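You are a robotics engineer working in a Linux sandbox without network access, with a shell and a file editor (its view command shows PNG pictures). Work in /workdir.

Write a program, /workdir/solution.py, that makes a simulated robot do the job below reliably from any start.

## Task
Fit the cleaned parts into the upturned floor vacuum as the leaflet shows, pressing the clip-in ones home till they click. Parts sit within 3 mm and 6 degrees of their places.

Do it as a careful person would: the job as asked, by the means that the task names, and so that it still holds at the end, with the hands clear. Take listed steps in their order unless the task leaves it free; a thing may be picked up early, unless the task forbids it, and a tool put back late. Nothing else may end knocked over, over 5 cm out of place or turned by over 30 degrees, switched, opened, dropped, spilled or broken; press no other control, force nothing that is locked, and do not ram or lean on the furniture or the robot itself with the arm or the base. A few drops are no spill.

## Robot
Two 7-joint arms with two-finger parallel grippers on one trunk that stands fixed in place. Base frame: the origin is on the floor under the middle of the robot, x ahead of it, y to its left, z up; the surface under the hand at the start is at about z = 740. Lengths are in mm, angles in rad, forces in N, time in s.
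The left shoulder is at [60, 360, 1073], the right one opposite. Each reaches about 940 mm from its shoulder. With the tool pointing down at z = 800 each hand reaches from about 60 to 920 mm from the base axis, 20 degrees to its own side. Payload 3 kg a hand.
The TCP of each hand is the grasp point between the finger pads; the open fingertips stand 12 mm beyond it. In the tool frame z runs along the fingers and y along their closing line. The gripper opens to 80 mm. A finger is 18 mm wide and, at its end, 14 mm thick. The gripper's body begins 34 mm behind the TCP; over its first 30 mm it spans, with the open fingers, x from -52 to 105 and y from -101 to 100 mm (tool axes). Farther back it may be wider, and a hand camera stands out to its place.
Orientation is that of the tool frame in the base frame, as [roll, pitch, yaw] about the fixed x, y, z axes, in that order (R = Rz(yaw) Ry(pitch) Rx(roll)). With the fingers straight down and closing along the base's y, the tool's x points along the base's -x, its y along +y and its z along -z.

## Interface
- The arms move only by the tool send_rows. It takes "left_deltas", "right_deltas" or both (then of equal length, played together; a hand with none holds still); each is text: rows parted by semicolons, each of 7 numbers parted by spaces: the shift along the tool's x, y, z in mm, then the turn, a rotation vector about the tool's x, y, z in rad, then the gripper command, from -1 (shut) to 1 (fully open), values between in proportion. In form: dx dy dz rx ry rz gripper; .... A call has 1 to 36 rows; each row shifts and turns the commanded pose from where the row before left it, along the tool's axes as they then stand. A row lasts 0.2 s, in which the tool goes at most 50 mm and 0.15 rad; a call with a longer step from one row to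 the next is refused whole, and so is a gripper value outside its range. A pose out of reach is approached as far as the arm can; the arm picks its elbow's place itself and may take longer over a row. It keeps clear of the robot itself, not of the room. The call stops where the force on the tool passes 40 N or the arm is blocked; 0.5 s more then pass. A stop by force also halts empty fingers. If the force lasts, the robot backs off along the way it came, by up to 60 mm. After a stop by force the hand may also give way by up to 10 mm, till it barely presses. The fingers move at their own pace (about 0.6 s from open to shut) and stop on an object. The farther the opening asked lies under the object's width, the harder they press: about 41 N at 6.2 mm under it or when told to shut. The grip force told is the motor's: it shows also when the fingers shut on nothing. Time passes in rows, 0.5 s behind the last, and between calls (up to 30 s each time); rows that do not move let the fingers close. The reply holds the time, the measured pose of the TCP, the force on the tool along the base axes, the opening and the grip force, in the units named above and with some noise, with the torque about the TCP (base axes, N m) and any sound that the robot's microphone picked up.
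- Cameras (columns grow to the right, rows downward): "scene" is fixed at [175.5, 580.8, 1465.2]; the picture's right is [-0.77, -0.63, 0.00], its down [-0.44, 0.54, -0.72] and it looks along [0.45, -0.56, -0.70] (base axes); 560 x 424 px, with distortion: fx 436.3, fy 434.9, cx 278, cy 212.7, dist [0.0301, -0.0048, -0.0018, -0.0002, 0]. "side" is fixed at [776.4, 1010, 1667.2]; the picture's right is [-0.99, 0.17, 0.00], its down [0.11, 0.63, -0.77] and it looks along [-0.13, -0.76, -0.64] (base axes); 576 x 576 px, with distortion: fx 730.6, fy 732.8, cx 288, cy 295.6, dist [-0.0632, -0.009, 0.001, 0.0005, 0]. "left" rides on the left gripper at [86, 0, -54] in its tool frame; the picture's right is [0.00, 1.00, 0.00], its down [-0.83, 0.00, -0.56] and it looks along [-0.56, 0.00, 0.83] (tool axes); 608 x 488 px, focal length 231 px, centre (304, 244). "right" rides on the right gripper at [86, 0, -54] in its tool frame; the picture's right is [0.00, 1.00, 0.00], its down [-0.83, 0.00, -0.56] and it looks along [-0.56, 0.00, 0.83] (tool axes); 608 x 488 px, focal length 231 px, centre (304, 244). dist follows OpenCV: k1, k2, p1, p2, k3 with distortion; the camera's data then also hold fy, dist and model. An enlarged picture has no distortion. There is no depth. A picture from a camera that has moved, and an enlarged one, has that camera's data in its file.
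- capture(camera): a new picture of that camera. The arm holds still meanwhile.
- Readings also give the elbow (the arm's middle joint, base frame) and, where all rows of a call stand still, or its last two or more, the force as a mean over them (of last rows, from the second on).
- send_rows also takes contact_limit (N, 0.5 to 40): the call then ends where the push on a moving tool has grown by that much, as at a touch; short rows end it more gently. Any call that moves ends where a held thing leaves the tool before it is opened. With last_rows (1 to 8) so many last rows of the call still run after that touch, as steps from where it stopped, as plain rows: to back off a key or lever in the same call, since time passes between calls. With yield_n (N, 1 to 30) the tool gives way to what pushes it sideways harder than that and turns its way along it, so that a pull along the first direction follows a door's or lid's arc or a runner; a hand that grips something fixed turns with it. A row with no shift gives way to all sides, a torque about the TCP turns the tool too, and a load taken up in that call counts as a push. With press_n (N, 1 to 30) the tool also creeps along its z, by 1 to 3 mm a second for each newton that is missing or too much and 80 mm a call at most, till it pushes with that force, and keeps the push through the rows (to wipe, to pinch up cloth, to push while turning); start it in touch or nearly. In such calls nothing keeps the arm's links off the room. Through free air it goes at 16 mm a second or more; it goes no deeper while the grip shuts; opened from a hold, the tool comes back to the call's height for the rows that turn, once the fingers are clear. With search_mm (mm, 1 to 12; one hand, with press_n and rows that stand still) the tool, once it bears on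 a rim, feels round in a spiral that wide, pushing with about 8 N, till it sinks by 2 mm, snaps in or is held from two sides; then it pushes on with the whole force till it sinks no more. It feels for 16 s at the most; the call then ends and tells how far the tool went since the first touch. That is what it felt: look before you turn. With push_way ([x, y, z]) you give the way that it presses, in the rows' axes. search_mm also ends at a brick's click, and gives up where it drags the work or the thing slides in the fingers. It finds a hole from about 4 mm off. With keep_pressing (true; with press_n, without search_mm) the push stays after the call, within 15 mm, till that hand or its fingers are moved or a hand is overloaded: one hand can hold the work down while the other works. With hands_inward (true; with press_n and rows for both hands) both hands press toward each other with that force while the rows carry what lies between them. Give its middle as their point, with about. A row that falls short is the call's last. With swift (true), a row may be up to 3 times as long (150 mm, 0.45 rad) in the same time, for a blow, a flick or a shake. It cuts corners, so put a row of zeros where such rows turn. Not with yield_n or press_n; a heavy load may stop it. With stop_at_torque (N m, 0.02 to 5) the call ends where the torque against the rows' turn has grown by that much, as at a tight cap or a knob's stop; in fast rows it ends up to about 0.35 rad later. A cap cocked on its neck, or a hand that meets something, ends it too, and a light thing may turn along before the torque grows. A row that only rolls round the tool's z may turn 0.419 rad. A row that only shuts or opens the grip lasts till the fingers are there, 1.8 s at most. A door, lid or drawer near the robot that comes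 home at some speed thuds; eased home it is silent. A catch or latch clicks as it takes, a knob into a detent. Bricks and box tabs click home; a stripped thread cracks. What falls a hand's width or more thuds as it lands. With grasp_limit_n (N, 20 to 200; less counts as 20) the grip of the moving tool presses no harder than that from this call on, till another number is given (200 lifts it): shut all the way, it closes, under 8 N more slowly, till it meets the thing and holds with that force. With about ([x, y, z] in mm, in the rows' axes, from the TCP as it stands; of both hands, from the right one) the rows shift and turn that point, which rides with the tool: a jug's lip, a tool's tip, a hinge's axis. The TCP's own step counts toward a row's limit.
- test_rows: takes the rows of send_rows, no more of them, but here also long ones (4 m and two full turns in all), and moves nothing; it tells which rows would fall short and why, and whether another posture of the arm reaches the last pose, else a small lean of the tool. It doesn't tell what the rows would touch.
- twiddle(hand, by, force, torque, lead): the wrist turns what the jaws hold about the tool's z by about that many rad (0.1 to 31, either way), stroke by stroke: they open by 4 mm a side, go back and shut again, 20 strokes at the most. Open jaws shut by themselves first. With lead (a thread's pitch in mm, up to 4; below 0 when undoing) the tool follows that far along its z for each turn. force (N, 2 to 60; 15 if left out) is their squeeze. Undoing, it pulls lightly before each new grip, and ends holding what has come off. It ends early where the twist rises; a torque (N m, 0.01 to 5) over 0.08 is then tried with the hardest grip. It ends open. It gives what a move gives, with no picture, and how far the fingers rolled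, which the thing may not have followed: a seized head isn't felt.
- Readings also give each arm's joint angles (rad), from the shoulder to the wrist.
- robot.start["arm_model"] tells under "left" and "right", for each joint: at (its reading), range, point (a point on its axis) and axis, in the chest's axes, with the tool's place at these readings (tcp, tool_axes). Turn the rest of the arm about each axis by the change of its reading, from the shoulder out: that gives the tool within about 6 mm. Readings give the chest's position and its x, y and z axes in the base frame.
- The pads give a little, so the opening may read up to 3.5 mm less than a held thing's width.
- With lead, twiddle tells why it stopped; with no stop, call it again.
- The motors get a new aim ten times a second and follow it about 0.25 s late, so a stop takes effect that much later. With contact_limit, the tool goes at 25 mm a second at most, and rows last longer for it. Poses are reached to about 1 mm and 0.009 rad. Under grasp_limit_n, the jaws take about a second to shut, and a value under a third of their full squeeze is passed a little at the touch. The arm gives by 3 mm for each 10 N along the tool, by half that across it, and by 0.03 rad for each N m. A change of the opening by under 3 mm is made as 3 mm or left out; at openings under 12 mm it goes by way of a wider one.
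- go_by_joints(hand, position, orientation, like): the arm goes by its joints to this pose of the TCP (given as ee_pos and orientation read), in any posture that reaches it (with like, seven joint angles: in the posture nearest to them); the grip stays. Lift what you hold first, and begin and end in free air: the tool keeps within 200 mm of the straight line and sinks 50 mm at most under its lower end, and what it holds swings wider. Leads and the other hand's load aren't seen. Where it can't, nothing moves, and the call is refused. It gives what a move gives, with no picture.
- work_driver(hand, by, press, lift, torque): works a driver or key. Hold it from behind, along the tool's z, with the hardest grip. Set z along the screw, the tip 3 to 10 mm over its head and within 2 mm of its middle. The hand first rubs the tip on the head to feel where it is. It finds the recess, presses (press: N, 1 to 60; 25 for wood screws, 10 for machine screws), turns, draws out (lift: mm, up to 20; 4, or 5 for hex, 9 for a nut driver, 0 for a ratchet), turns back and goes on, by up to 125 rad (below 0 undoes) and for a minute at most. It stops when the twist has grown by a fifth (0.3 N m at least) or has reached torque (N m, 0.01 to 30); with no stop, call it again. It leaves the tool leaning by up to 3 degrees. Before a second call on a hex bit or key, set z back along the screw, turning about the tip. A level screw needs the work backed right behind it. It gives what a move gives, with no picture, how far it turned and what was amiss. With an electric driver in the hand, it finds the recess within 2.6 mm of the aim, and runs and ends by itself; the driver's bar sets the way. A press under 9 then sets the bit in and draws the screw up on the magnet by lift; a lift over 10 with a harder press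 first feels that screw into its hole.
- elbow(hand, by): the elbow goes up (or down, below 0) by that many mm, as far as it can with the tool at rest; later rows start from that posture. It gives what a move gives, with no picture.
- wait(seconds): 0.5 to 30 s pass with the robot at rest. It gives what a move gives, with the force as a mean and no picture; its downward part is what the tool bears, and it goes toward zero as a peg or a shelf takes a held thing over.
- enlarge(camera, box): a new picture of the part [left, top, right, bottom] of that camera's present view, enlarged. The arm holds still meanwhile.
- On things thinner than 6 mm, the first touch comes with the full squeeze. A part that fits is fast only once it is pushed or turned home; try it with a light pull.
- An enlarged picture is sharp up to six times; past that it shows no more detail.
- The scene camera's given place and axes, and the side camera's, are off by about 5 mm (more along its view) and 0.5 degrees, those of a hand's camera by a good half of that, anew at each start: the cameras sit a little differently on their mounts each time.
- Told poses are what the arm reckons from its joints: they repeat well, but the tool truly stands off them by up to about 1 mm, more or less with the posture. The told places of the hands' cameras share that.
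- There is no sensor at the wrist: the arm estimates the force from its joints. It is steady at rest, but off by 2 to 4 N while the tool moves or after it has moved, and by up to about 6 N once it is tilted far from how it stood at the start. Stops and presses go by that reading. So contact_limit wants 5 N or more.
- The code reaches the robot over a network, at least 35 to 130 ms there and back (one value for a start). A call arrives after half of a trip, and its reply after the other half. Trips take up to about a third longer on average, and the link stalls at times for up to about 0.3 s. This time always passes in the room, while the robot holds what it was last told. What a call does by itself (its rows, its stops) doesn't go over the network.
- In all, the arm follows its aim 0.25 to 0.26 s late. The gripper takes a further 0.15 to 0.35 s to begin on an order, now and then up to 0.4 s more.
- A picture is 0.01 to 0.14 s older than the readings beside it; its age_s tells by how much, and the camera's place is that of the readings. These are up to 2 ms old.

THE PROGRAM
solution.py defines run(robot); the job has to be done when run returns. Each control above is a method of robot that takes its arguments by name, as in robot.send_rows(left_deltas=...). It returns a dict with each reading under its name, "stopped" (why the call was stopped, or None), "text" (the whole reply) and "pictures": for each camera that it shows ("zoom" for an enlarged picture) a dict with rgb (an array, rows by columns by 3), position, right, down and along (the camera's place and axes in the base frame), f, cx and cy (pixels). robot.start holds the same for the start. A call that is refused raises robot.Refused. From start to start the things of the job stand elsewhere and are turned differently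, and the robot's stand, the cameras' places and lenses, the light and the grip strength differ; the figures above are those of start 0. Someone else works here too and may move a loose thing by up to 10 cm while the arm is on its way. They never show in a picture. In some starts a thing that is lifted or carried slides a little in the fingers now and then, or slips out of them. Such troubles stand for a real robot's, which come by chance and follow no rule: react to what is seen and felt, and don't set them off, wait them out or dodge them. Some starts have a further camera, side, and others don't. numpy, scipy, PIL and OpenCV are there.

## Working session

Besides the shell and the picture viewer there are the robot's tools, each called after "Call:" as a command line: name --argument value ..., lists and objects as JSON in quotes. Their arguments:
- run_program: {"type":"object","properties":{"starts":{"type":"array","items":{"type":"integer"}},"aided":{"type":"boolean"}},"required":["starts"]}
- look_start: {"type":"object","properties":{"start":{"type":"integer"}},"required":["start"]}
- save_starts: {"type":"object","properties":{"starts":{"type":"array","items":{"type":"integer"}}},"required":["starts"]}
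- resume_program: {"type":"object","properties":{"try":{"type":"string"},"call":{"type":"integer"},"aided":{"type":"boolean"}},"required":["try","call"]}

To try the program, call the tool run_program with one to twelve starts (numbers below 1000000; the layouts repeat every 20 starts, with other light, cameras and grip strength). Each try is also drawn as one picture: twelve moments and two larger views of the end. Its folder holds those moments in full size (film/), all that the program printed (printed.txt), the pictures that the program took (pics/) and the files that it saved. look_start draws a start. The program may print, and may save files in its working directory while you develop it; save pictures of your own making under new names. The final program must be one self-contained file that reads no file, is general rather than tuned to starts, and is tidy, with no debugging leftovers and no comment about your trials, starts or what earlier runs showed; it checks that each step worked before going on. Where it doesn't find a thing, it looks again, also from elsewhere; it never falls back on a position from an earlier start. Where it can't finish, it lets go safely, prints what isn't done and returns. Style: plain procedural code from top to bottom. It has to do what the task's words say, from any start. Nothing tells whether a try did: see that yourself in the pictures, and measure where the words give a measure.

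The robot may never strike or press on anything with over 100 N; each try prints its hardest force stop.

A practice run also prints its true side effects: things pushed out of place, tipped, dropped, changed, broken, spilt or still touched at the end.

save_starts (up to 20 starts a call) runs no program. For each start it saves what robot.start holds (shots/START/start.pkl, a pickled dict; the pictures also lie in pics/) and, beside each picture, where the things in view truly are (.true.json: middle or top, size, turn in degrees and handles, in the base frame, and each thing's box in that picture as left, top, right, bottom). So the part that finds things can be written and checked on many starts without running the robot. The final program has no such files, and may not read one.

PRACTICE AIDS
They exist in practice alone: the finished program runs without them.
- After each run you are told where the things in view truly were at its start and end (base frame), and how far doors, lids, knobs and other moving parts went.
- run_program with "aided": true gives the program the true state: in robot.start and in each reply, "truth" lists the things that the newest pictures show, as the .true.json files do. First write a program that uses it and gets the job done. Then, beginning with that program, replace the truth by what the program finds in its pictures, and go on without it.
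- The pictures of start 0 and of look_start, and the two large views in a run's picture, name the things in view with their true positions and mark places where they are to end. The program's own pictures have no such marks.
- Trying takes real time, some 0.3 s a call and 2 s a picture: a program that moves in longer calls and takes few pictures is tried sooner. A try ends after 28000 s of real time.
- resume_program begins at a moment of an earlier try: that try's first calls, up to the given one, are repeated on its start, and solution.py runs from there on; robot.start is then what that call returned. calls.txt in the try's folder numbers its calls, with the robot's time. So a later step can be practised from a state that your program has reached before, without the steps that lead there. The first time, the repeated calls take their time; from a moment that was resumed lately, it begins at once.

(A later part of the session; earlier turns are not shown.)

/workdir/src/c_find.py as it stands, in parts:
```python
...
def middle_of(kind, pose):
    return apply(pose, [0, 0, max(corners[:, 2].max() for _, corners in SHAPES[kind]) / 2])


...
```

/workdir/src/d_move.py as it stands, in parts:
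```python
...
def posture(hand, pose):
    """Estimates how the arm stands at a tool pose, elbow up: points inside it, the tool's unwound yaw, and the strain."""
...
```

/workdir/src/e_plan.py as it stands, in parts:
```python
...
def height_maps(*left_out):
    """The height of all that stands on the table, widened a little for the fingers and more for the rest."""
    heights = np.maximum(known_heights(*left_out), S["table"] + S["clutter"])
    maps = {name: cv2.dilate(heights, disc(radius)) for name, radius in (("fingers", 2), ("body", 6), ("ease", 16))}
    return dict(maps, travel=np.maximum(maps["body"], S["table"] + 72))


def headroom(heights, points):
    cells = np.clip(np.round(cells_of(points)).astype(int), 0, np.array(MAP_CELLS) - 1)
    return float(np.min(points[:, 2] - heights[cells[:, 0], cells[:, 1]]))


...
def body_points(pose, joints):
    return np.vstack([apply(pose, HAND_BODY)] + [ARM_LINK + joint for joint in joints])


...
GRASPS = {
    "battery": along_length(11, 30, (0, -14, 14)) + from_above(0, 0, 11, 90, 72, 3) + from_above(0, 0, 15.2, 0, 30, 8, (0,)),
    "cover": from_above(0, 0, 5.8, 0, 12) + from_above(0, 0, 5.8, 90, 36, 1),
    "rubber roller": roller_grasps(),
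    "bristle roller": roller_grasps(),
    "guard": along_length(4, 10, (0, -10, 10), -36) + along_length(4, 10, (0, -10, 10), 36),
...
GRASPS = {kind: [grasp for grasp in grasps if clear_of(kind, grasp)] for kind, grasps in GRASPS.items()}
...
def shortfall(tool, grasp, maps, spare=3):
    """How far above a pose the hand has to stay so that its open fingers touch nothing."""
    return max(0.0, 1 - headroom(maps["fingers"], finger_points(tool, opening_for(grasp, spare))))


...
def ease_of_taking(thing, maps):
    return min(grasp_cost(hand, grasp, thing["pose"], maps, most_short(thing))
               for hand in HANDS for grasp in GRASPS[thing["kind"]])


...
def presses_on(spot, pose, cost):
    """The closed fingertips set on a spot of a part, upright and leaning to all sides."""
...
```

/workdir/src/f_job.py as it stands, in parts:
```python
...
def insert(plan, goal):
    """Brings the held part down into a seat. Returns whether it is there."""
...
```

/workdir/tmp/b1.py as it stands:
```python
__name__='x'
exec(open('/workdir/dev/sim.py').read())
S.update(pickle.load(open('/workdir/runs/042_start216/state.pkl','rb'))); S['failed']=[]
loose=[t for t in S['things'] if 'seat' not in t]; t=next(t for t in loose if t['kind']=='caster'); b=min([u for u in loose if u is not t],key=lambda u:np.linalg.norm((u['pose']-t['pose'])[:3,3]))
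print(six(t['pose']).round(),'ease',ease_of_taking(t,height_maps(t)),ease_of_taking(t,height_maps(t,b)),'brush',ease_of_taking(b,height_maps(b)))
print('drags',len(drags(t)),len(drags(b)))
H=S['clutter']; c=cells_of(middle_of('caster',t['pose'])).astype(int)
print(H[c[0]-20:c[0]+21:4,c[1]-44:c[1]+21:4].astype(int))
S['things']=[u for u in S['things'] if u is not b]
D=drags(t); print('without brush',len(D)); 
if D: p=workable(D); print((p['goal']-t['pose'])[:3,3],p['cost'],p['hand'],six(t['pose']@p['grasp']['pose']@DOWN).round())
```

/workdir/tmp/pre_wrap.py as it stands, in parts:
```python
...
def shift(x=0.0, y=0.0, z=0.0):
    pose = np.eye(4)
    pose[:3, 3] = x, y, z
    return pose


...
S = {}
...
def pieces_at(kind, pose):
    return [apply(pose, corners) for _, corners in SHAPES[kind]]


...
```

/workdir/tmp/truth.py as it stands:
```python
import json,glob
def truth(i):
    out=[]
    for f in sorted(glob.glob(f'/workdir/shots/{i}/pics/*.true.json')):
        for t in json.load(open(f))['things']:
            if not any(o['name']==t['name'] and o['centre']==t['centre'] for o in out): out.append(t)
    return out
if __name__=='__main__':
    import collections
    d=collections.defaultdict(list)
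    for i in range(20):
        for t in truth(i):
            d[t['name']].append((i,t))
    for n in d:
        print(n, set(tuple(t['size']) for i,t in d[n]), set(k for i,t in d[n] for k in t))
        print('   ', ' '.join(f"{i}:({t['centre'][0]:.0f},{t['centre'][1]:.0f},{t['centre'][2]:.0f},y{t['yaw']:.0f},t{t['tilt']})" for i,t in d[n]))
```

```bash
cd /workdir; cat >> tmp/b1.py <<'EOF'
kind,pose,maps='caster',t['pose'],height_maps(t)
tops = [piece[piece[:, 2] > piece[:, 2].max() - 0.3] for piece in pieces_at(kind, pose)]
top = max(tops, key=lambda top: top[0, 2] - np.linalg.norm((top.mean(axis=0) - middle_of(kind, pose))[:2]) / 8)
print(top.mean(axis=0), S['back'], S['shoulder'])
from collections import Counter
def why(hand,grasp,pose):
    tool = pose @ grasp["pose"]
    if tool[2, 2] > -0.5 or abs(tool[2, 1]) > 0.65: return 'tilt'
    if shortfall(tool, grasp, maps, 5)>0: return 'fingers'
    joints, _, strain = posture(hand, tool)
    if strain==np.inf: return 'strain'
    return 'body' if headroom(maps["body"], body_points(tool, joints)) < 4 else 'ok'
print(Counter(why('right',p,pose) for p in presses_on(top.mean(axis=0),pose,0)))
print(Counter(why('right',p,pose) for p in GRASPS['caster']))
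for dy in (-4,-8,-12,-16,-24): print(dy,ease_of_taking(dict(t,pose=shift(0,dy,0)@pose),maps),end='; ')
EOF
OMP_NUM_THREADS=1 python3 tmp/b1.py | tail -4; python3 - <<'EOF'
import sys; sys.path.insert(0,'/workdir/tmp')
from truth import truth
print([ (t['centre'],t['size'],t['yaw']) for t in truth(16) if t['name']=='leaflet'])
EOF
```

```text
[ 801.58508751 -292.366543    763.89469391] 998.0 {'left': array([  60. ,  359.8, 1073.1]), 'right': array([  60. , -360.2, 1073.1])}
Counter({'fingers': 538, 'tilt': 48, 'strain': 8, 'body': 6})
Counter({'fingers': 229, 'body': 8, 'strain': 1})
-4 inf; -8 inf; -12 18.27556227624498; -16 15.63234748569554; -24 11.581733435797508; []
```

```bash
cd /workdir; ls; wc -l src/*.py
```

```text
dev
pics
runs
shots
solution.py
src
start0
tmp
  126 src/a_head.py
  271 src/b_vision.py
  398 src/c_find.py
  149 src/d_move.py
  360 src/e_plan.py
  639 src/f_job.py
 1943 total
```

```bash
cd /workdir; cat src/e_plan.py
```

```text
# ---------------------------------------------------------------- room for the hand

def skin(x, y, z, step):
    """Points all over the faces of the box with the given ranges."""
    axes = [np.linspace(low, high, int((high - low) / step) + 2) for low, high in (x, y, z)]
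    points = np.stack(np.meshgrid(*axes), axis=-1).reshape(-1, 3)
    return points[np.any((points == points.min(axis=0)) | (points == points.max(axis=0)), axis=1)]


FINGER = np.vstack([skin((-9, 9), (0, 14), (-8, 12), 4), skin((-10, 10), (0, 21), (-20, -8), 5),
                    skin((-12, 12), (0, 28), (-34, -20), 5)])
HAND_BODY = np.vstack([skin((-21, 21), (-104, 104), (-112, -34), 11), skin((-52, -28), (-16, 16), (-86, -48), 11),
                       skin((-44, 44), (-98, 44), (-160, -112), 14), skin((28, 73), (-8, 8), (-104, -74), 12),
                       apply(shift(91, 0, -70) @ turn("y", -34), skin((-14, 14), (-13, 13), (-13, 13), 9))])
ARM_LINK = lathe((1, -65), (33, -56), (56, -33), (65, 0), sides=16)


def chassis_pieces():
    posts = [block(x, -78, 8, 8, 0, 8) for x in (-82, 82)]
    return [apply(S["chassis"], piece) for piece in [lathe((CHASSIS_RADIUS, -DECK_HEIGHT), (CHASSIS_RADIUS, 0))] + posts]


def pose_of(thing):
    return S["chassis"] @ thing["seat"] if "seat" in thing else thing["pose"]


def others(*left_out):
    return [piece for thing in S["things"] if not any(thing is other for other in left_out)
            for piece in pieces_at(thing["kind"], pose_of(thing))]


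def known_heights(*left_out):
    """The height of the chassis, with its pockets, and of the parts."""
    deck, things = np.full((2, *MAP_CELLS), S["table"], np.float32)
    pockets = [block(x, y, length - 2, width - 2, floor, floor) for x, y, length, width, _, floor in POCKETS]
    pockets = [apply(S["chassis"], piece) for piece in pockets + [block(0, 8, 148, 3, -14, -14)]]
    for image, pieces in ((deck, chassis_pieces() + pockets), (things, sorted(others(*left_out), key=lambda p: p[:, 2].max()))):
        for piece in pieces:
            fill(image, cells_of(piece)[:, ::-1], float(piece[:, 2].max()))
    return np.maximum(deck, things)


def height_maps(*left_out):
    """The height of all that stands on the table, widened a little for the fingers and more for the rest."""
    heights = np.maximum(known_heights(*left_out), S["table"] + S["clutter"])
    maps = {name: cv2.dilate(heights, disc(radius)) for name, radius in (("fingers", 2), ("body", 6), ("ease", 16))}
    return dict(maps, travel=np.maximum(maps["body"], S["table"] + 72))


def headroom(heights, points):
    cells = np.clip(np.round(cells_of(points)).astype(int), 0, np.array(MAP_CELLS) - 1)
    return float(np.min(points[:, 2] - heights[cells[:, 0], cells[:, 1]]))


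def finger_points(pose, opening):
    one = FINGER + [0, opening / 2, 0]
    return apply(pose, np.vstack([one, one * [1, -1, 1]]))


def body_points(pose, joints):
    return np.vstack([apply(pose, HAND_BODY)] + [ARM_LINK + joint for joint in joints])


def lifted_clear(hand, pose, maps, load=None):
    """The pose, raised till the arm and its load pass over all that is under them."""
    points = [body_points(pose, posture(hand, pose)[0]), finger_points(pose, S["opening"][hand])]
    points += [] if load is None else [apply(pose, load)]
    return raised(pose, max(0, 14 - headroom(maps["travel"], np.vstack(points))))


def near_edge(x):
    """By how much a place is too near the table's front or back edge for a part that slips there to stay on the table."""
    return np.clip(170 - np.minimum(x - S["front"], S["back"] + 60 - x), 0, None)


def routes(hand, start, goal, maps, load=None):
    """Ways to the goal, the best first: up just as far as things demand, across, and down."""
    middle = (start[:3, 3] + goal[:3, 3]) / 2
    inward = unit((S["shoulder"][hand] - middle) * [1, 1, 0])
    found = []
    for detour in (0, 70, 150, -100):
        level = [raised(pose, -pose[2, 3]) for pose in (start, goal)]
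        poses = [level[0]] + between(hand, *level, 20, 8)
        bulge = np.minimum(1, 3 * np.minimum(np.linspace(0, 1, len(poses)), np.linspace(1, 0, len(poses))))
        poses = [shift(*(detour * share * inward)) @ pose for pose, share in zip(poses, bulge)]
        height = min(start[2, 3], goal[2, 3])
        for pose in poses:
            height = lifted_clear(hand, raised(pose, height), maps, load)[2, 3]
        third = len(poses) // 3
        corners = [raised(pose, height) for pose in (poses[0], poses[third], poses[-1 - third], poses[-1])]
        strain = max(min(posture(hand, raised(pose, height))[2], 100) for pose in poses)
        risk = 0 if load is None else np.mean([near_edge(pose[0, 3]) for pose in poses])
        found.append((height + abs(detour) / 4 + 3 * strain + 4 * risk, corners + [goal]))
    return [way for _, way in sorted(found, key=lambda entry: entry[0])]


# ---------------------------------------------------------------- choosing grasps

def rested(kind, pose):
    """The pose, shifted till the part touches the level 0 with its middle over the origin."""
    corners = np.vstack(pieces_at(kind, pose))
    return shift(*-(corners.min(axis=0) + corners.max(axis=0))[:2] / 2, -corners[:, 2].min()) @ pose


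def resting_poses(kind):
    """The usual ways in which a part rests on the table."""
    return [np.eye(4)] * (kind != "caster") + [rested(kind, turn("y", 90))] * (kind in ("wheel", "caster"))


def tilt_of(kind, pose):
    """How far a part leans from the nearest usual way to rest."""
    up = same_way_up(kind, pose)[2, :3]
    return np.degrees(np.arccos(min(max(up @ rest[2, :3] for rest in resting_poses(kind)), 1)))


def from_above(x, y, tips, closing, width, cost=0.0, pitches=(0, -15, 15, 30, -30, 45), aside=0):
    """Grasps of a standing part, with the fingertips reaching down to the height `tips`."""
    grasps = []
    for flip in (0, 180):
        for pitch in pitches:
            sine, cosine = np.sin(np.radians(pitch)), np.cos(np.radians(pitch))
            pose = (shift(x, y, tips) @ turn("z", closing + flip) @ shift(7 * sine + aside, 0, 12 * cosine + 9 * abs(sine))
                    @ turn("y", pitch) @ DOWN)
            grasps.append({"pose": pose, "width": width, "cost": cost + (pitch / 15) ** 2})
    return grasps


def from_the_side(x, z, width):
    """Grasps that close along a part's y and lean between its top and the side that is up while it lies."""
    return [{"pose": shift(-x, 0, z) @ turn("y", -lean) @ turn("z", flip) @ DOWN, "width": width, "cost": 0.0}
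            for lean in (33, 37, 45, 53, 57) for flip in (0, 180)]


def while_lying(kind, grasps):
    return [dict(grasp, pose=inverse(resting_poses(kind)[-1]) @ grasp["pose"]) for grasp in grasps]


def along_length(tips, width, offsets, y=0.0):
    return [grasp for x in offsets for grasp in from_above(x, y, tips, 0, width, abs(x) / 8)]


def roller_grasps():
    """By the body, best near an end; by an end plate; and by a plate that has come to lie askew in its slot."""
    grasps = [grasp for x, cost in ((-45, 0), (45, 0), (-22, 8), (22, 8), (0, 10))
              for grasp in from_above(x, 0, 9.5, 0, 26, cost)]
    for x in (-69.5, 69.5):
        grasps += [grasp for tips in (16, 20) for grasp in from_above(x, 0, tips, 0, 28, tips / 2 - 2, (0,))]
        grasps += [dict(grasp, pose=shift(z=14) @ turn("x", roll) @ grasp["pose"])
                   for roll in (-22, 22) for grasp in from_above(x, 0, 2, 0, 31, 20, (0,))]
    return grasps


def all_round_grasps(kind, pose):
    """Grasps of a part's main piece over those of its faces that are up."""
    grasps = []
    for face in [turn("x", angle) for angle in (0, 90, 180, 270)] + [turn("y", 90), turn("y", 270)]:
        for frame in (face, face @ turn("z", 90)) if (pose @ face)[2, 2] > 0.6 else ():
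            corners = apply(inverse(frame), SHAPES[kind][0][1])
            (x, y, _), (length, width, _), top = corners.mean(axis=0), np.ptp(corners, axis=0), corners[:, 2].max()
            grasps += [dict(grasp, pose=frame @ grasp["pose"], cost=abs(along) / 8 + 80 / depth)
                       for along in (0, -length / 3, length / 3) for depth in (5, 12, 20)
                       for grasp in from_above(x + along, y, top - depth, 0, width, 0, range(-52, 54, 15))]
    return [grasp for grasp in grasps if grasp["width"] < 77
            and clear_of(kind, grasp, np.vstack([HAND_BODY, finger_points(np.eye(4), grasp["width"] + 5)]))]


def clear_of(kind, grasp, points=HAND_BODY):
    """Whether these points of the gripper stay off the part that it holds."""
    points = apply(grasp["pose"], points)
    return all(np.max(points @ faces[:, :3].T + faces[:, 3], axis=1).min() > 2
               for faces in (ConvexHull(corners).equations for _, corners in SHAPES[kind]))


GRASPS = {
    "battery": along_length(11, 30, (0, -14, 14)) + from_above(0, 0, 11, 90, 72, 3) + from_above(0, 0, 15.2, 0, 30, 8, (0,)),
    "cover": from_above(0, 0, 5.8, 0, 12) + from_above(0, 0, 5.8, 90, 36, 1),
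    "rubber roller": roller_grasps(),
    "bristle roller": roller_grasps(),
    "guard": along_length(4, 10, (0, -10, 10), -36) + along_length(4, 10, (0, -10, 10), 36),
    "cup": along_length(32, 50, (0, -18, 18)) + from_above(13.6, 0, 30, 90, 2.6, 4),
    "filter": from_above(0, 0, 25, 0, 42) + from_above(0, 0, 25, 90, 39),
    "lid": along_length(5.8, 50, (0, -16, 16)),
    "wheel": from_above(0, 0, 38, 90, 17) + from_the_side(8, 24, 76)
    + while_lying("wheel", from_above(-10, 0, 12, 0, 76) + from_above(-10, 0, 21, 0, 76, 6) + from_above(0, 0, 12, 90, 60.6, 2)),
    "brush": [dict(grasp, pose=turn("z", arm) @ grasp["pose"]) for arm in (0, 120, 240)
              for grasp in from_above(6.5, 0, 3.5, 0, 24, 0, (0, -15, 15, 30, -30, 45, -48))],
    "caster": from_the_side(5.5, 26, 24) + while_lying("caster", from_above(4, 0, 5, 0, 24) + [
        grasp for x, closing, width in ((2, 0, 24), (2, 28, 27), (2, -28, 27), (0, 60, 33), (0, -60, 33), (0, 90, 35))
        for aside in (0, -5, 5)
        for grasp in from_above(x, 0, 4, closing, width, 12 + 2 * abs(aside), (0, -15, 15, 32, -32, 48), aside)]),
}
GRASPS = {kind: [grasp for grasp in grasps if clear_of(kind, grasp)] for kind, grasps in GRASPS.items()}
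# Where the fingertips press on a part: the spots along it, the height of its top, the hand's turns and its opening.
PRESSES = {kind: [[press for closing in closings for press in from_above(x, 0, top, closing, width, 0, (0,))] for x in spots]
           for kind, spots, top, closings, width in (
               ("battery", [0], 21, (0, 90), 0), ("cover", [0], 14, (0, 90), 0),
               ("rubber roller", [-69.5, 69.5], 28, (0, 90), 0), ("bristle roller", [-69.5, 69.5], 28, (0, 90), 0),
               ("guard", [0], 12, (0,), 58), ("cup", [0], 43.3, (0,), 36), ("filter", [0], 35.5, (0, 90), 0),
               ("lid", [0], 12.8, (0, 90), 0), ("wheel", [0], 59.7, (0, 90), 0), ("brush", [0], 16, (0, 60, 120), 0),
               ("caster", [0], 34.5, (0, 60, 120), 0))}
# How far above its seat a part begins to enter it, and how far it may slide down once it is let go.
ENTRY = {"battery": 21.5, "cover": 3, "rubber roller": 24, "bristle roller": 24, "guard": 3, "cup": 35.5, "filter": 41.6,
         "lid": 5, "wheel": 34, "brush": 8, "caster": 13}
MOST_FALL = {"battery": 17, "cover": 2, "rubber roller": 20, "bristle roller": 20, "guard": 1.5, "cup": 8, "filter": 20,
             "lid": 2, "wheel": 9, "brush": 2, "caster": 5}
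# The way along the chassis' y from the divider between the rollers to each roller's outer wall.
OUTWARD = {"rubber roller": 1, "bristle roller": -1}
CLIP_IN = ("cover", "guard", "lid", "wheel", "brush", "caster")


def opening_for(grasp, spare):
    return min(grasp["width"] + 2 * spare, 80)


def shortfall(tool, grasp, maps, spare=3):
    """How far above a pose the hand has to stay so that its open fingers touch nothing."""
    return max(0.0, 1 - headroom(maps["fingers"], finger_points(tool, opening_for(grasp, spare))))


def grasp_cost(hand, grasp, pose, maps, allowance):
    """How awkward it is to hold a part so at this pose; on the chassis the hand may stop short of it."""
    tool = pose @ grasp["pose"]
    if tool[2, 2] > -0.5 or abs(tool[2, 1]) > 0.65:
        return np.inf
    short = shortfall(tool, grasp, maps, 3 if allowance else 5)
    if short > allowance:
        return np.inf
    tool = raised(tool, short)
    joints, _, strain = posture(hand, tool)
    body = body_points(tool, joints)
    if strain == np.inf or headroom(maps["body"], body) < 4:
        return np.inf
    crowding = np.clip(12 - headroom(maps["ease"], body), 0, 12) / 4
    crowding += 0 if allowance else 2 * (headroom(maps["body"], finger_points(tool, opening_for(grasp, 5))) < 1)
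    return strain + crowding + grasp["cost"] / 2 + short / 5 + 15 * abs(tool[2, 1])


def most_short(thing):
    return min(MOST_FALL[thing["kind"]], 6) * ("astray" in thing)


def ease_of_taking(thing, maps):
    return min(grasp_cost(hand, grasp, thing["pose"], maps, most_short(thing))
               for hand in HANDS for grasp in GRASPS[thing["kind"]])


def room_below(maps, height):
    """For each cell of the plan, the distance to the nearest thing that stands higher than this over the table."""
    return cv2.distanceTransform((maps["fingers"] < S["table"] + height).astype(np.uint8), cv2.DIST_L2, 5) * CELL


def free_spots(maps, near, apart_by=0):
    """Roomy places on the mat, the handiest to a point first."""
    room = room_below(maps, 3)
    inland = cv2.distanceTransform(S["mat"], cv2.DIST_L2, 5) * CELL
    reach = np.min([abs(np.linalg.norm(PLAN - S["shoulder"][hand][:2], axis=2) - 520) for hand in HANDS], axis=0)
    distance = np.linalg.norm(PLAN - near[:2], axis=2)
    score = np.minimum(room, 150) - np.clip(reach - 60, 0, None) / 2 - distance / 10 - near_edge(PLAN[..., 0]) / 3
    score[(inland < 65) | (room < 45) | (distance < apart_by)] = -np.inf
    spots = []
    while len(spots) < 5 and score.max() > -np.inf:
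        spots.append(PLAN.reshape(-1, 2)[np.argmax(score)])
        score[np.linalg.norm(PLAN - spots[-1], axis=2) < 90] = -np.inf
    return spots


def stops_at(spots, kind, rests, maps):
    """The poses at these spots in which a part, resting in one of these ways, has room."""
    outline = outline_points(kind)
    stops = [shift(*spot, S["table"]) @ turn("z", yaw) @ rest for spot in spots for rest in rests for yaw in range(0, 360, 30)]
    return [stop for stop in stops if headroom(maps["body"], apply(stop, outline)) > -2]


def failures(hand, grasp):
    return sum(hand == other and alike(grasp["pose"], grip, 10) for other, grip in S["failed"])


def transfers(thing, seats, spots=()):
    """The first moves of the ways that bring a part to a seat, by way of the spots if need be; with no seats, to a spot."""
    kind, maps = thing["kind"], height_maps(thing)
    holds = [(hand, grasp) for hand in HANDS for grasp in GRASPS[kind]]
    stops = stops_at(spots, kind, resting_poses(kind), maps)
    poses = [thing["pose"]] + seats + stops
    shorts = [most_short(thing)] + [MOST_FALL[kind]] * len(seats) + [0] * len(stops)
    cost = np.array([[grasp_cost(hand, grasp, pose, maps, short) for hand, grasp in holds] for pose, short in zip(poses, shorts)])
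    cost[1 + len(seats):] += np.reshape([near_edge(stop[0, 3]) / 30 for stop in stops], (-1, 1))
    legs = np.min(cost[:, None] + cost[None], axis=2) + 10
    onward = np.array([np.inf] + [0.0] * len(seats) + [np.inf if seats else 0.0] * len(stops))
    for _ in range(3):
        onward[1:] = np.minimum(onward, np.min(legs + onward, axis=1))[1:]
    bias = [0.5 * (hand != S["active"]) + 4 * failures(hand, grasp) for hand, grasp in holds]
    total = cost[0] + cost + onward[:, None] + bias
    return [{"thing": thing, "hand": holds[hold][0], "grasp": holds[hold][1], "goal": poses[index],
             "seated": index <= len(seats), "cost": total[index, hold]}
            for index, hold in zip(*np.unravel_index(np.argsort(total, axis=None)[:300], total.shape))
            if total[index, hold] < np.inf]


def tippings(thing):
    """Ways to turn a tumbled part about the fingers' closing line and set it down so that it settles nearer to upright."""
    kind, pose, maps = thing["kind"], thing["pose"], height_maps(thing)
    spots, plans = free_spots(maps, pose[:3, 3])[:2], []
    for grasp in all_round_grasps(kind, pose):
        costs = {hand: grasp_cost(hand, grasp, pose, maps, 0) + 4 * failures(hand, grasp) for hand in HANDS}
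        for angle in (-110, -97, -90, 90, 97, 110) if min(costs.values()) < np.inf else ():
            tool = pose @ grasp["pose"] @ turn("y", angle)
            if tool[2, 2] < -0.5:
                lean = rested(kind, tool @ inverse(grasp["pose"]))
                tilt = tilt_of(kind, lean)
                # A part that is left on its side is righted most easily if its top points to the robot's left or right.
                plans += [{"thing": thing, "hand": hand, "grasp": grasp, "goal": stop, "seated": False, "tip": True,
                           "cost": cost + grasp_cost(hand, grasp, stop, maps, 0) + tilt * (1 + abs(stop[0, 2]) / 12)}
                          for stop in stops_at(spots, kind, [lean], maps) for hand, cost in costs.items() if cost < np.inf]
    return [plan for plan in plans if plan["cost"] < np.inf]


def presses_on(spot, pose, cost):
    """The closed fingertips set on a spot of a part, upright and leaning to all sides."""
    leans = [np.eye(4)] + [turn("z", way) @ turn("y", lean) @ turn("z", -way)
                           for way in range(0, 360, 45) for lean in (15, 30, 45)]
    presses = []
    for tool in (turn("z", yaw) @ lean @ DOWN for yaw in range(0, 360, 15) for lean in leans):
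        tips = apply(tool, block(0, 0, 16, 26, 12, 12))
        lowest = tips[tips[:, 2] < tips[:, 2].min() + 0.1].mean(axis=0)
        presses.append({"pose": inverse(pose) @ shift(*(spot - lowest)) @ tool, "width": 0, "cost": cost + 30 * (1 + tool[2, 2])})
    return presses


def drags(thing):
    """Ways to draw a part that can't be taken where it lies to where it can, with the fingertips pressed on its top."""
    kind, pose, maps = thing["kind"], thing["pose"], height_maps(thing)
    tops = [piece[piece[:, 2] > piece[:, 2].max() - 0.3] for piece in pieces_at(kind, pose)]
    top = max(tops, key=lambda top: top[0, 2] - np.linalg.norm((top.mean(axis=0) - middle_of(kind, pose))[:2]) / 8)
    middle, nearest = top.mean(axis=0), top[np.argmin(top[:, 0])]
    presses = presses_on(middle, pose, 0) + presses_on(nearest + 8 * unit(middle - nearest), pose, 10)
    holds = sorted(((grasp_cost(hand, press, pose, maps, 0), hand, press) for hand in HANDS for press in presses),
                   key=lambda hold: hold[0])
    outline, plans = apply(pose, outline_points(kind)), []
    room = np.minimum(room_below(maps, 45), 130) * cv2.erode(cv2.dilate(S["mat"], np.ones((1, 61), np.uint8)), disc(30))
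    for length in (30, 60, 100):
        for way in (apply(turn("z", yaw), [length, 0, 0]) for yaw in range(0, 360, 20)):
            path = [shift(*(way * share)) for share in np.linspace(0, 1, length // 10 + 1)]
            clear = [headroom(maps["fingers"], apply(step, outline)) > -3 for step in path]
            space = room[tuple(cells_of(middle + way).astype(int))]
            if not all(clear[1:]) or not space:
                continue
            ease = min(ease_of_taking(dict(thing, pose=path[-1] @ pose), maps), 60) + length / 20
            hold = next((hold for hold in holds[:40] if hold[0] < np.inf and all(
                grasp_cost(hold[1], hold[2], step @ pose, maps, 0) < np.inf for step in path[::-2])), None)
            if hold:
                plans.append({"thing": thing, "hand": hold[1], "grasp": hold[2], "goal": path[-1] @ pose, "seated": False,
                              "drag": True, "cost": ease + hold[0] - space / 10})
    return plans


def outline_points(kind):
    """Points all over the boxes round a part's pieces."""
    return np.vstack([skin(*zip(corners.min(axis=0), corners.max(axis=0)), 8) for _, corners in SHAPES[kind]])
```

```bash
cd /workdir; sed -n 1,330p src/f_job.py
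```

```text
# ---------------------------------------------------------------- getting about and looking round

STATIONS = ((330, 420), (320, 180), (500, 270), (630, 110), (650, 380), (480, 540))
SIDE = {"left": 1, "right": -1}
TOUCH = 8


def way_to(hand, before, goal, maps, load=None):
    """The poses `before`, continued by the best route to the goal that the arm can follow; or None."""
    start = before[-1] if before else tool_of(hand)
    return next((before + way for way in routes(hand, start, goal, maps, load) if in_reach(hand, before + way)), None)


def travel(hand, goal, maps=None, load=None):
    """Takes the hand to a pose over the things on the table. Returns whether it got there."""
    way = way_to(hand, [], goal, maps or height_maps(), load)
    if not way:
        return False
    leaning = goal[2, 2] > -0.88 and angle_between(tool_of(hand), goal) > 25
    for leg in (way[:2], way[2:3], way[3:4], way[4:]) if leaning else (way,):
        if move(hand, *leg, step=45 if load is None else 25):
            return False
        usual = keep_elbow_up(hand)
    note("FLIPPED" * (not usual))  #DEV
    return (usual or goal[2, 2] < -0.95) and np.linalg.norm(tool_of(hand)[:3, 3] - goal[:3, 3]) < 25


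def park(hand):
    goal = shift(*(S["shoulder"][hand] + [190, SIDE[hand] * 340, 60])) @ turn("z", SIDE[hand] * 30) @ DOWN
    if not travel(hand, goal):
        move(hand, raised(tool_of(hand), max(0, goal[2, 3] - tool_of(hand)[2, 3])))
        note("BY JOINTS")  #DEV
        call("go_by_joints", hand=hand, position=list(goal[:3, 3]),
             orientation=list(Rotation.from_matrix(goal[:3, :3]).as_euler("xyz")), like=S["home"][hand])


def use(hand):
    if S["active"] != hand:
        park(S["active"])
    S["active"] = hand


def both_hands():
    return sorted(HANDS, key=lambda hand: hand != S["active"])


def viewpoint(target, distance, yaw, slant):
    """The tool's pose at which its camera looks at a point from the given distance, slant degrees off the vertical."""
    camera = shift(*target) @ turn("z", yaw) @ turn("y", -slant) @ shift(z=distance) @ turn("x", 180) @ turn("z", -90)
    return camera @ inverse(CAMERA_ON_TOOL)


def go_above(hand, x, y):
    use(hand)
    return travel(hand, viewpoint((x, y, S["table"] + 400), 0, 0, 10 + (x - 300) / 18))


def calibrate(hand, views):
    """Finds how the camera truly sits on the hand, and how this arm reckons, from views of the chassis."""
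    use(hand)
    chassis, centre = S["chassis"], S["chassis"][:3, 3]
    azimuth, far = heading(centre - S["shoulder"][hand]), len(views)
    for swing, slant, distance in ((0, 48, 300), (-60, 30, 200), (0, 16, 310), (60, 30, 200)):
        if travel(hand, viewpoint(centre, distance, azimuth + swing, slant)):
            views.append(look(hand, apply(chassis, lathe((CHASSIS_RADIUS + 8, 0)))))
    q, support, _ = fit_outline(views, chassis_outline, lambda q, view: (chassis @ nudge(q[:6]), view["told"] @ nudge(q[6:])),
                                [8, 8, 5, .2, .2, 4, 3, 3, 3, .4, .4, .4], (7, 5, 3, 2, 1.2, 1))
    note("calibrated", hand, len(views), q, support, six(chassis @ nudge(q[:6])))  #DEV
    if support > 0.55 and len(views) > far + 1:
        if not S["calibrated"]:
            S["chassis"] = chassis @ nudge(q[:6])
            S["table"] = S["chassis"][2, 3] - DECK_HEIGHT
        S["mount"][hand], S["offset"][hand] = nudge(q[6:]), S["chassis"] @ inverse(chassis @ nudge(q[:6]))
        S["calibrated"].add(hand)


def look_closer(thing):
    """Checks a doubtful sighting on an enlarged picture from above it."""
    x, y = thing["pose"][:2, 3]
    hand = "left" if y > 0 else "right"
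    if go_above(hand, np.clip(x - 100, 320, 660), np.clip(y, -500, 500)):
        view = look(hand, np.vstack(pieces_at(thing["kind"], thing["pose"])))
        thing["pose"], thing["sure"] = refined([view], thing["kind"], thing["pose"])
        note("closer", thing["kind"], thing["pose"][:3, 3], thing["sure"])  #DEV


def missing_kinds():
    kinds = [step[0] for step in STEPS]
    for thing in S["things"]:
        kinds.remove(thing["kind"])
    return kinds


def find_parts(views):
    """Adds to the known things the missing ones that the views show on the table."""
    found = [thing for kind in sorted(set(missing_kinds())) for thing in sightings(views, kind, cv2.dilate(S["mat"], disc(100)))]
    for thing in sorted(found, key=lambda thing: -thing["sure"]):
        own = footprint(pieces_at(thing["kind"], thing["pose"]))
        if thing["kind"] in missing_kinds() and np.sum(own & footprint(others())) < 0.2 * own.sum():
            if 0.03 < thing["sure"] < 0.25:
                look_closer(thing)
            if thing["sure"] > 0.18:
                S["things"].append(thing)


def best_sighting(views, kind, near):
    """The surest pose at which the views show a lost part near a point, however it may lie."""
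    found = sightings(views, kind, footprint([near + lathe((150, 0))]))
    ground = known_heights() + 200 * np.float32((S["clutter"] > 90) | S["leaflet"] | (PLAN[..., 0] < S["front"]))
    found += tumbled_sightings(views, kind, tumbled_guesses(views, kind, near, ground) + free_seats(kind)[:4])
    twins = [middle_of(kind, pose_of(thing)) for thing in S["things"] if thing["kind"] == kind]
    found = [thing for thing in found if all(np.linalg.norm(middle_of(kind, thing["pose"]) - twin) > 15 for twin in twins)]
    S["found"] = found = sorted(found, key=lambda t: -t["sure"])  #DEV
    note("again", kind, len(views), [(round(float(t["sure"]), 2), "astray" in t) for t in found[:3]], describe(found[0]) if found else "")  #DEV
    return max(found, key=lambda thing: thing["sure"], default={"sure": 0})


def views_round(target, radius):
    """Views from several sides of all that lies this near to a point."""
    maps, views = height_maps(), []
    for hand in sorted(HANDS, key=lambda hand: np.linalg.norm(S["shoulder"][hand] - target) + 80 * (hand != S["active"])):
        way = (target - S["shoulder"][hand]) * [1, 1, 0]
        azimuth, aim = heading(way), target - unit(way) * max(0, np.linalg.norm(way) - 700)
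        for swing, slant in ((0, 4), (-75, 30), (0, 38), (75, 30), (-40, 22), (40, 22)):
            if len(views) < 4:
                use(hand)
                if travel(hand, lifted_clear(hand, viewpoint(aim, 130 + radius, azimuth + swing, slant), maps), maps):
                    views.append(look(hand, target + lathe((radius, -30), (radius, 30))))
    return views


def find_again(kind, near):
    """Looks for a lost part near a point, and again more closely at what may be it. Returns whether it is found."""
    for radius in (150, 100):
        near = np.r_[near[:2], S["table"] + 40]
        views = views_round(near, radius)
        note("near", kind, near)  #DEV
        best = best_sighting(views, kind, near) if len(views) > 1 else {"sure": 0}
        if not 0.05 < best["sure"] < 0.45:
            break
        near = middle_of(kind, best["pose"])
    if best["sure"] > 0.19:
        S["things"].append(best)
    return best["sure"] > 0.19


def lose(thing, point):
    """Forgets the pose of a part that isn't as expected, and looks for it anew."""
    S["things"] = [other for other in S["things"] if other is not thing]
    S["last"][thing["kind"]] = point
    S["stale"] = S["stale"] or not find_again(thing["kind"], point)


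def find_lost():
    """Looks closely for lost parts, which may have tumbled: where they seem to be, on the chassis, and where they were."""
    for kind, last in S["last"].items():
        doubtful = [thing for thing in S["things"] if thing["kind"] == kind and "seat" not in thing and thing["sure"] < 0.55]
        S["things"] = [thing for thing in S["things"] if not any(thing is other for other in doubtful)]
        for near in [middle_of(kind, thing["pose"]) for thing in doubtful] + [S["chassis"][:3, 3], last]:
            if kind in missing_kinds():
                find_again(kind, near)


def survey():
    """Looks over the whole table and finds the chassis, the loose parts and all that is in the way."""
    S["clutter"] = np.full(MAP_CELLS, 300, np.float32)
    S["things"] = [thing for thing in S["things"] if "seat" in thing]
    aside = np.array([0, -35, 35])[[S["surveys"] % 3, -S["surveys"] % 3]]
    S["surveys"] += 1
    views = [look(hand) for hand in both_hands() for x, y in STATIONS + aside if go_above(hand, x, SIDE[hand] * y)]
    S["mat"] = find_mat(views)
    chassis = find_chassis(views)
    if chassis is None:
        return
    S["chassis"] = chassis
    for hand in both_hands():
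        if hand not in S["calibrated"]:
            calibrate(hand, [view for view in views if view["hand"] == hand])
    if len(S["calibrated"]) == len(HANDS):
        find_parts(views)
        S["clutter"], S["stale"] = map_clutter(views), False
        if S["last"]:
            find_lost()
            S["clutter"] = map_clutter(views)
    note("survey", six(S["chassis"]), " ".join(f"{t['kind']}:{t['sure']:.2f}@{t['pose'][0, 3]:.0f},{t['pose'][1, 3]:.0f}" for t in S["things"] if "seat" not in t), "MISSING" * bool(missing_kinds()), missing_kinds())  #DEV


# ---------------------------------------------------------------- handling a part

def look_at(hand, kind, pose):
    return look(hand, np.vstack(pieces_at(kind, pose)))


def holding(hand, grasp):
    return max(grasp["width"] - 5, 0.8) < gap_of(hand) < grasp["width"] + 4


def let_go(hand, grasp):
    set_opening(hand, opening_for(grasp, 3))
    move(hand, raised(tool_of(hand), 70))


def overlook(tool, kind, pose):
    """A pose with the tool's orientation from which its camera looks steeply down on a part."""
    slant, length = np.clip(np.arcsin(tool[2, 0]), 0.28, 0.7), np.ptp(outline_points(kind), axis=0).max()
    eye = middle_of(kind, pose) - (110 + length / 2) * tool[:3, :3] @ [-np.sin(slant), 0, np.cos(slant)]
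    return shift(*(eye - apply(tool, CAMERA_ON_TOOL[:3, 3]))) @ tool


def last_look(thing, hand, grasp, maps):
    """Makes a part's pose exact from close by. Returns whether it lies where the grasp was planned for."""
    kind, expected = thing["kind"], thing["pose"]
    tool = expected @ grasp["pose"]
    if not any(travel(hand, lifted_clear(hand, pose, maps), maps)
               for pose in (overlook(tool, kind, expected), raised(tool, 70))):
        return False
    pose, sure = refined([look_at(hand, kind, expected)], kind, expected, "astray" in thing)
    note("last look", kind, pose[:3, 3] - expected[:3, 3], angle_between(expected, pose), sure)  #DEV
    if sure < (0.12 if S["failed"] or apart(kind, pose, expected) < 3.5 else 0.25):
        lose(thing, middle_of(kind, expected))
        return False
    thing["pose"] = pose
    return apart(kind, pose, expected) < 6


def pick(plan):
    """Takes hold of a part and lifts it, noting how it lies in the hand. Returns whether that has worked."""
    thing, hand, grasp = plan["thing"], plan["hand"], plan["grasp"]
    set_opening(hand, opening_for(grasp, 5))
    if not last_look(thing, hand, grasp, height_maps()):
        return False
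    kind, pose = thing["kind"], thing["pose"]
    tool = pose @ grasp["pose"]
    tool = raised(tool, shortfall(tool, grasp, height_maps(thing)) * ("astray" in thing))
    before = shift(*(20 * unit([0, 0, 1] - tool[2, 1] * tool[:3, 1]))) @ tool
    if not travel(hand, raised(before, 25)):
        return False
    if not move(hand, before, contact_limit=TOUCH):
        lower(hand, tool)
    if np.linalg.norm((tool_of(hand) - tool)[:3, 3]) < 3:
        set_opening(hand, 0)
        call("send_rows", **deltas(hand, [np.zeros(6)] * 2))
    if S["opening"][hand] == 0 and holding(hand, grasp):
        view = look_at(hand, kind, pose)
        off = inverse(tool) @ view["tool"]
        held = inverse(tool @ shift(off[0, 3], 0, off[2, 3])) @ pose
        ways = np.array([view["tool"][:3, :3].T @ unit(np.cross(view["tool"][:3, 1], [0, 0, 1])), [0, 1, 0]])
        q, support, _ = fit_outline([view], outline_of(kind),
                                    lambda q, view: (view["tool"] @ shift(*(q @ ways)) @ held, camera_of(view)),
                                    [1.5, 1], (4, 2.5, 1.5, 1))
        note("gripped", kind, gap_of(hand), six(off), "pushed", q, support)  #DEV
        if support > 0.1:
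            plan["held"] = shift(*(q * [abs(q[0]) > 1.2, 1] * (support > 0.25) @ ways)) @ held
            plan["traced"] = traced_outline(view, kind, view["tool"] @ plan["held"])
            if not move(hand, raised(tool, 25), contact_limit=12):
                return True
    note("pick failed", gap_of(hand))  #DEV
    let_go(hand, grasp)
    lose(thing, middle_of(kind, pose))
    return False


def spin_of(view, held):
    """By how much a brush has turned about its round hub between the pads."""
    fits = []
    for start in range(-24, 25, 8):
        def place(q, view):
            return view["tool"] @ shift(*q[:3]) @ held @ turn("z", start + q[3]), camera_of(view)

        q, support, _ = fit_outline([view], outline_of("brush"), place, [1.5, .4, 1.5, 4], (4, 2.5, 1.5, 1))
        fits.append((support, start + q[3]))
    support, spin = max(fits)
    note("spin", spin, support)  #DEV
    return spin if support > 0.35 else 0


def check_hold(plan):
    """Compares the held part with its look when gripped, for it may have slid. Returns whether its pose is known."""
    hand, kind, (points, *rest) = plan["hand"], plan["thing"]["kind"], plan["traced"]
    view = look_at(hand, kind, tool_of(hand) @ plan["held"])

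    def matched(slack, reaches, x=0, z=0, pitch=0):
        start = np.array([x, 0, z, 0, pitch, 0])
        q, support, _ = fit_outline([view], lambda *_: plan["traced"],
                                    lambda q, view: (view["tool"] @ nudge(start + q), camera_of(view)), slack, reaches)
        return start + q, support

    spin = 2.5 if kind == "brush" else 0.25
    tight, loose = [.25, .3, .25, .2, .3, spin], [4, .4, 4, .3, 5, spin]
    still, slid = matched(tight, (2, 1.2)), matched(loose, (7, 5, 3, 2, 1.2))
    if max(still[1], slid[1]) < 0.4:
        starts = (0, 8, 0), (0, 3, 12), (0, 3, -12), (6, 3, 0), (-6, 3, 0)
        slid = max([slid] + [matched(loose, (5, 3, 2, 1.2), *start) for start in starts], key=lambda fit: fit[1])
    q, support = slid if slid[1] > still[1] + 0.17 else still
    note("held", plan["thing"]["kind"], "still", still[0][[0, 1, 2, 5]], still[1], "slid", slid[0][[0, 1, 2, 4]], slid[1], "SLID" * (q is slid[0]), "gap", gap_of(hand))  #DEV
    if support <= 0.25:
        return False
    held = nudge(q) @ plan["held"]
    if kind == "brush":
        held = held @ turn("z", spin_of(view, held))
    plan["held"], plan["traced"] = held, (apply(held @ inverse(plan["held"]), points), *rest)
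    return True


def follow_chassis(hand, hiding):
    """Fits the chassis anew as this hand's camera sees it. Returns whether it is still in its place."""
    pose, support, _ = fit_pose([look(hand)], "chassis", S["chassis"], [3, 3, 1, .2, .2, 1], (4, 3, 2, 1.2, 1), hiding)
    note("chassis", six(inverse(S["chassis"]) @ pose), support)  #DEV
    if support > 0.45:
        S["chassis"] = pose
    return support > 0.45


def down_of(hand):
    return (-tool_of(hand)[2, :3]).tolist()


def bear_down(hand, force, **search):
    """Presses straight down; with search_mm it feels its way off a rim and returns whether it has sunk in."""
    reply = call("send_rows", **deltas(hand, [np.zeros(6)] * 8), press_n=force, push_way=down_of(hand), **search)
    return "sank" in str(reply["stopped"])


def hover(hand, goal):
    """Brings the tool to a pose more exactly than one move does."""
    for _ in range(4):
        if move(hand, goal, contact_limit=TOUCH) or np.linalg.norm((tool_of(hand) - goal)[:2, 3]) < 0.35:
            return
```

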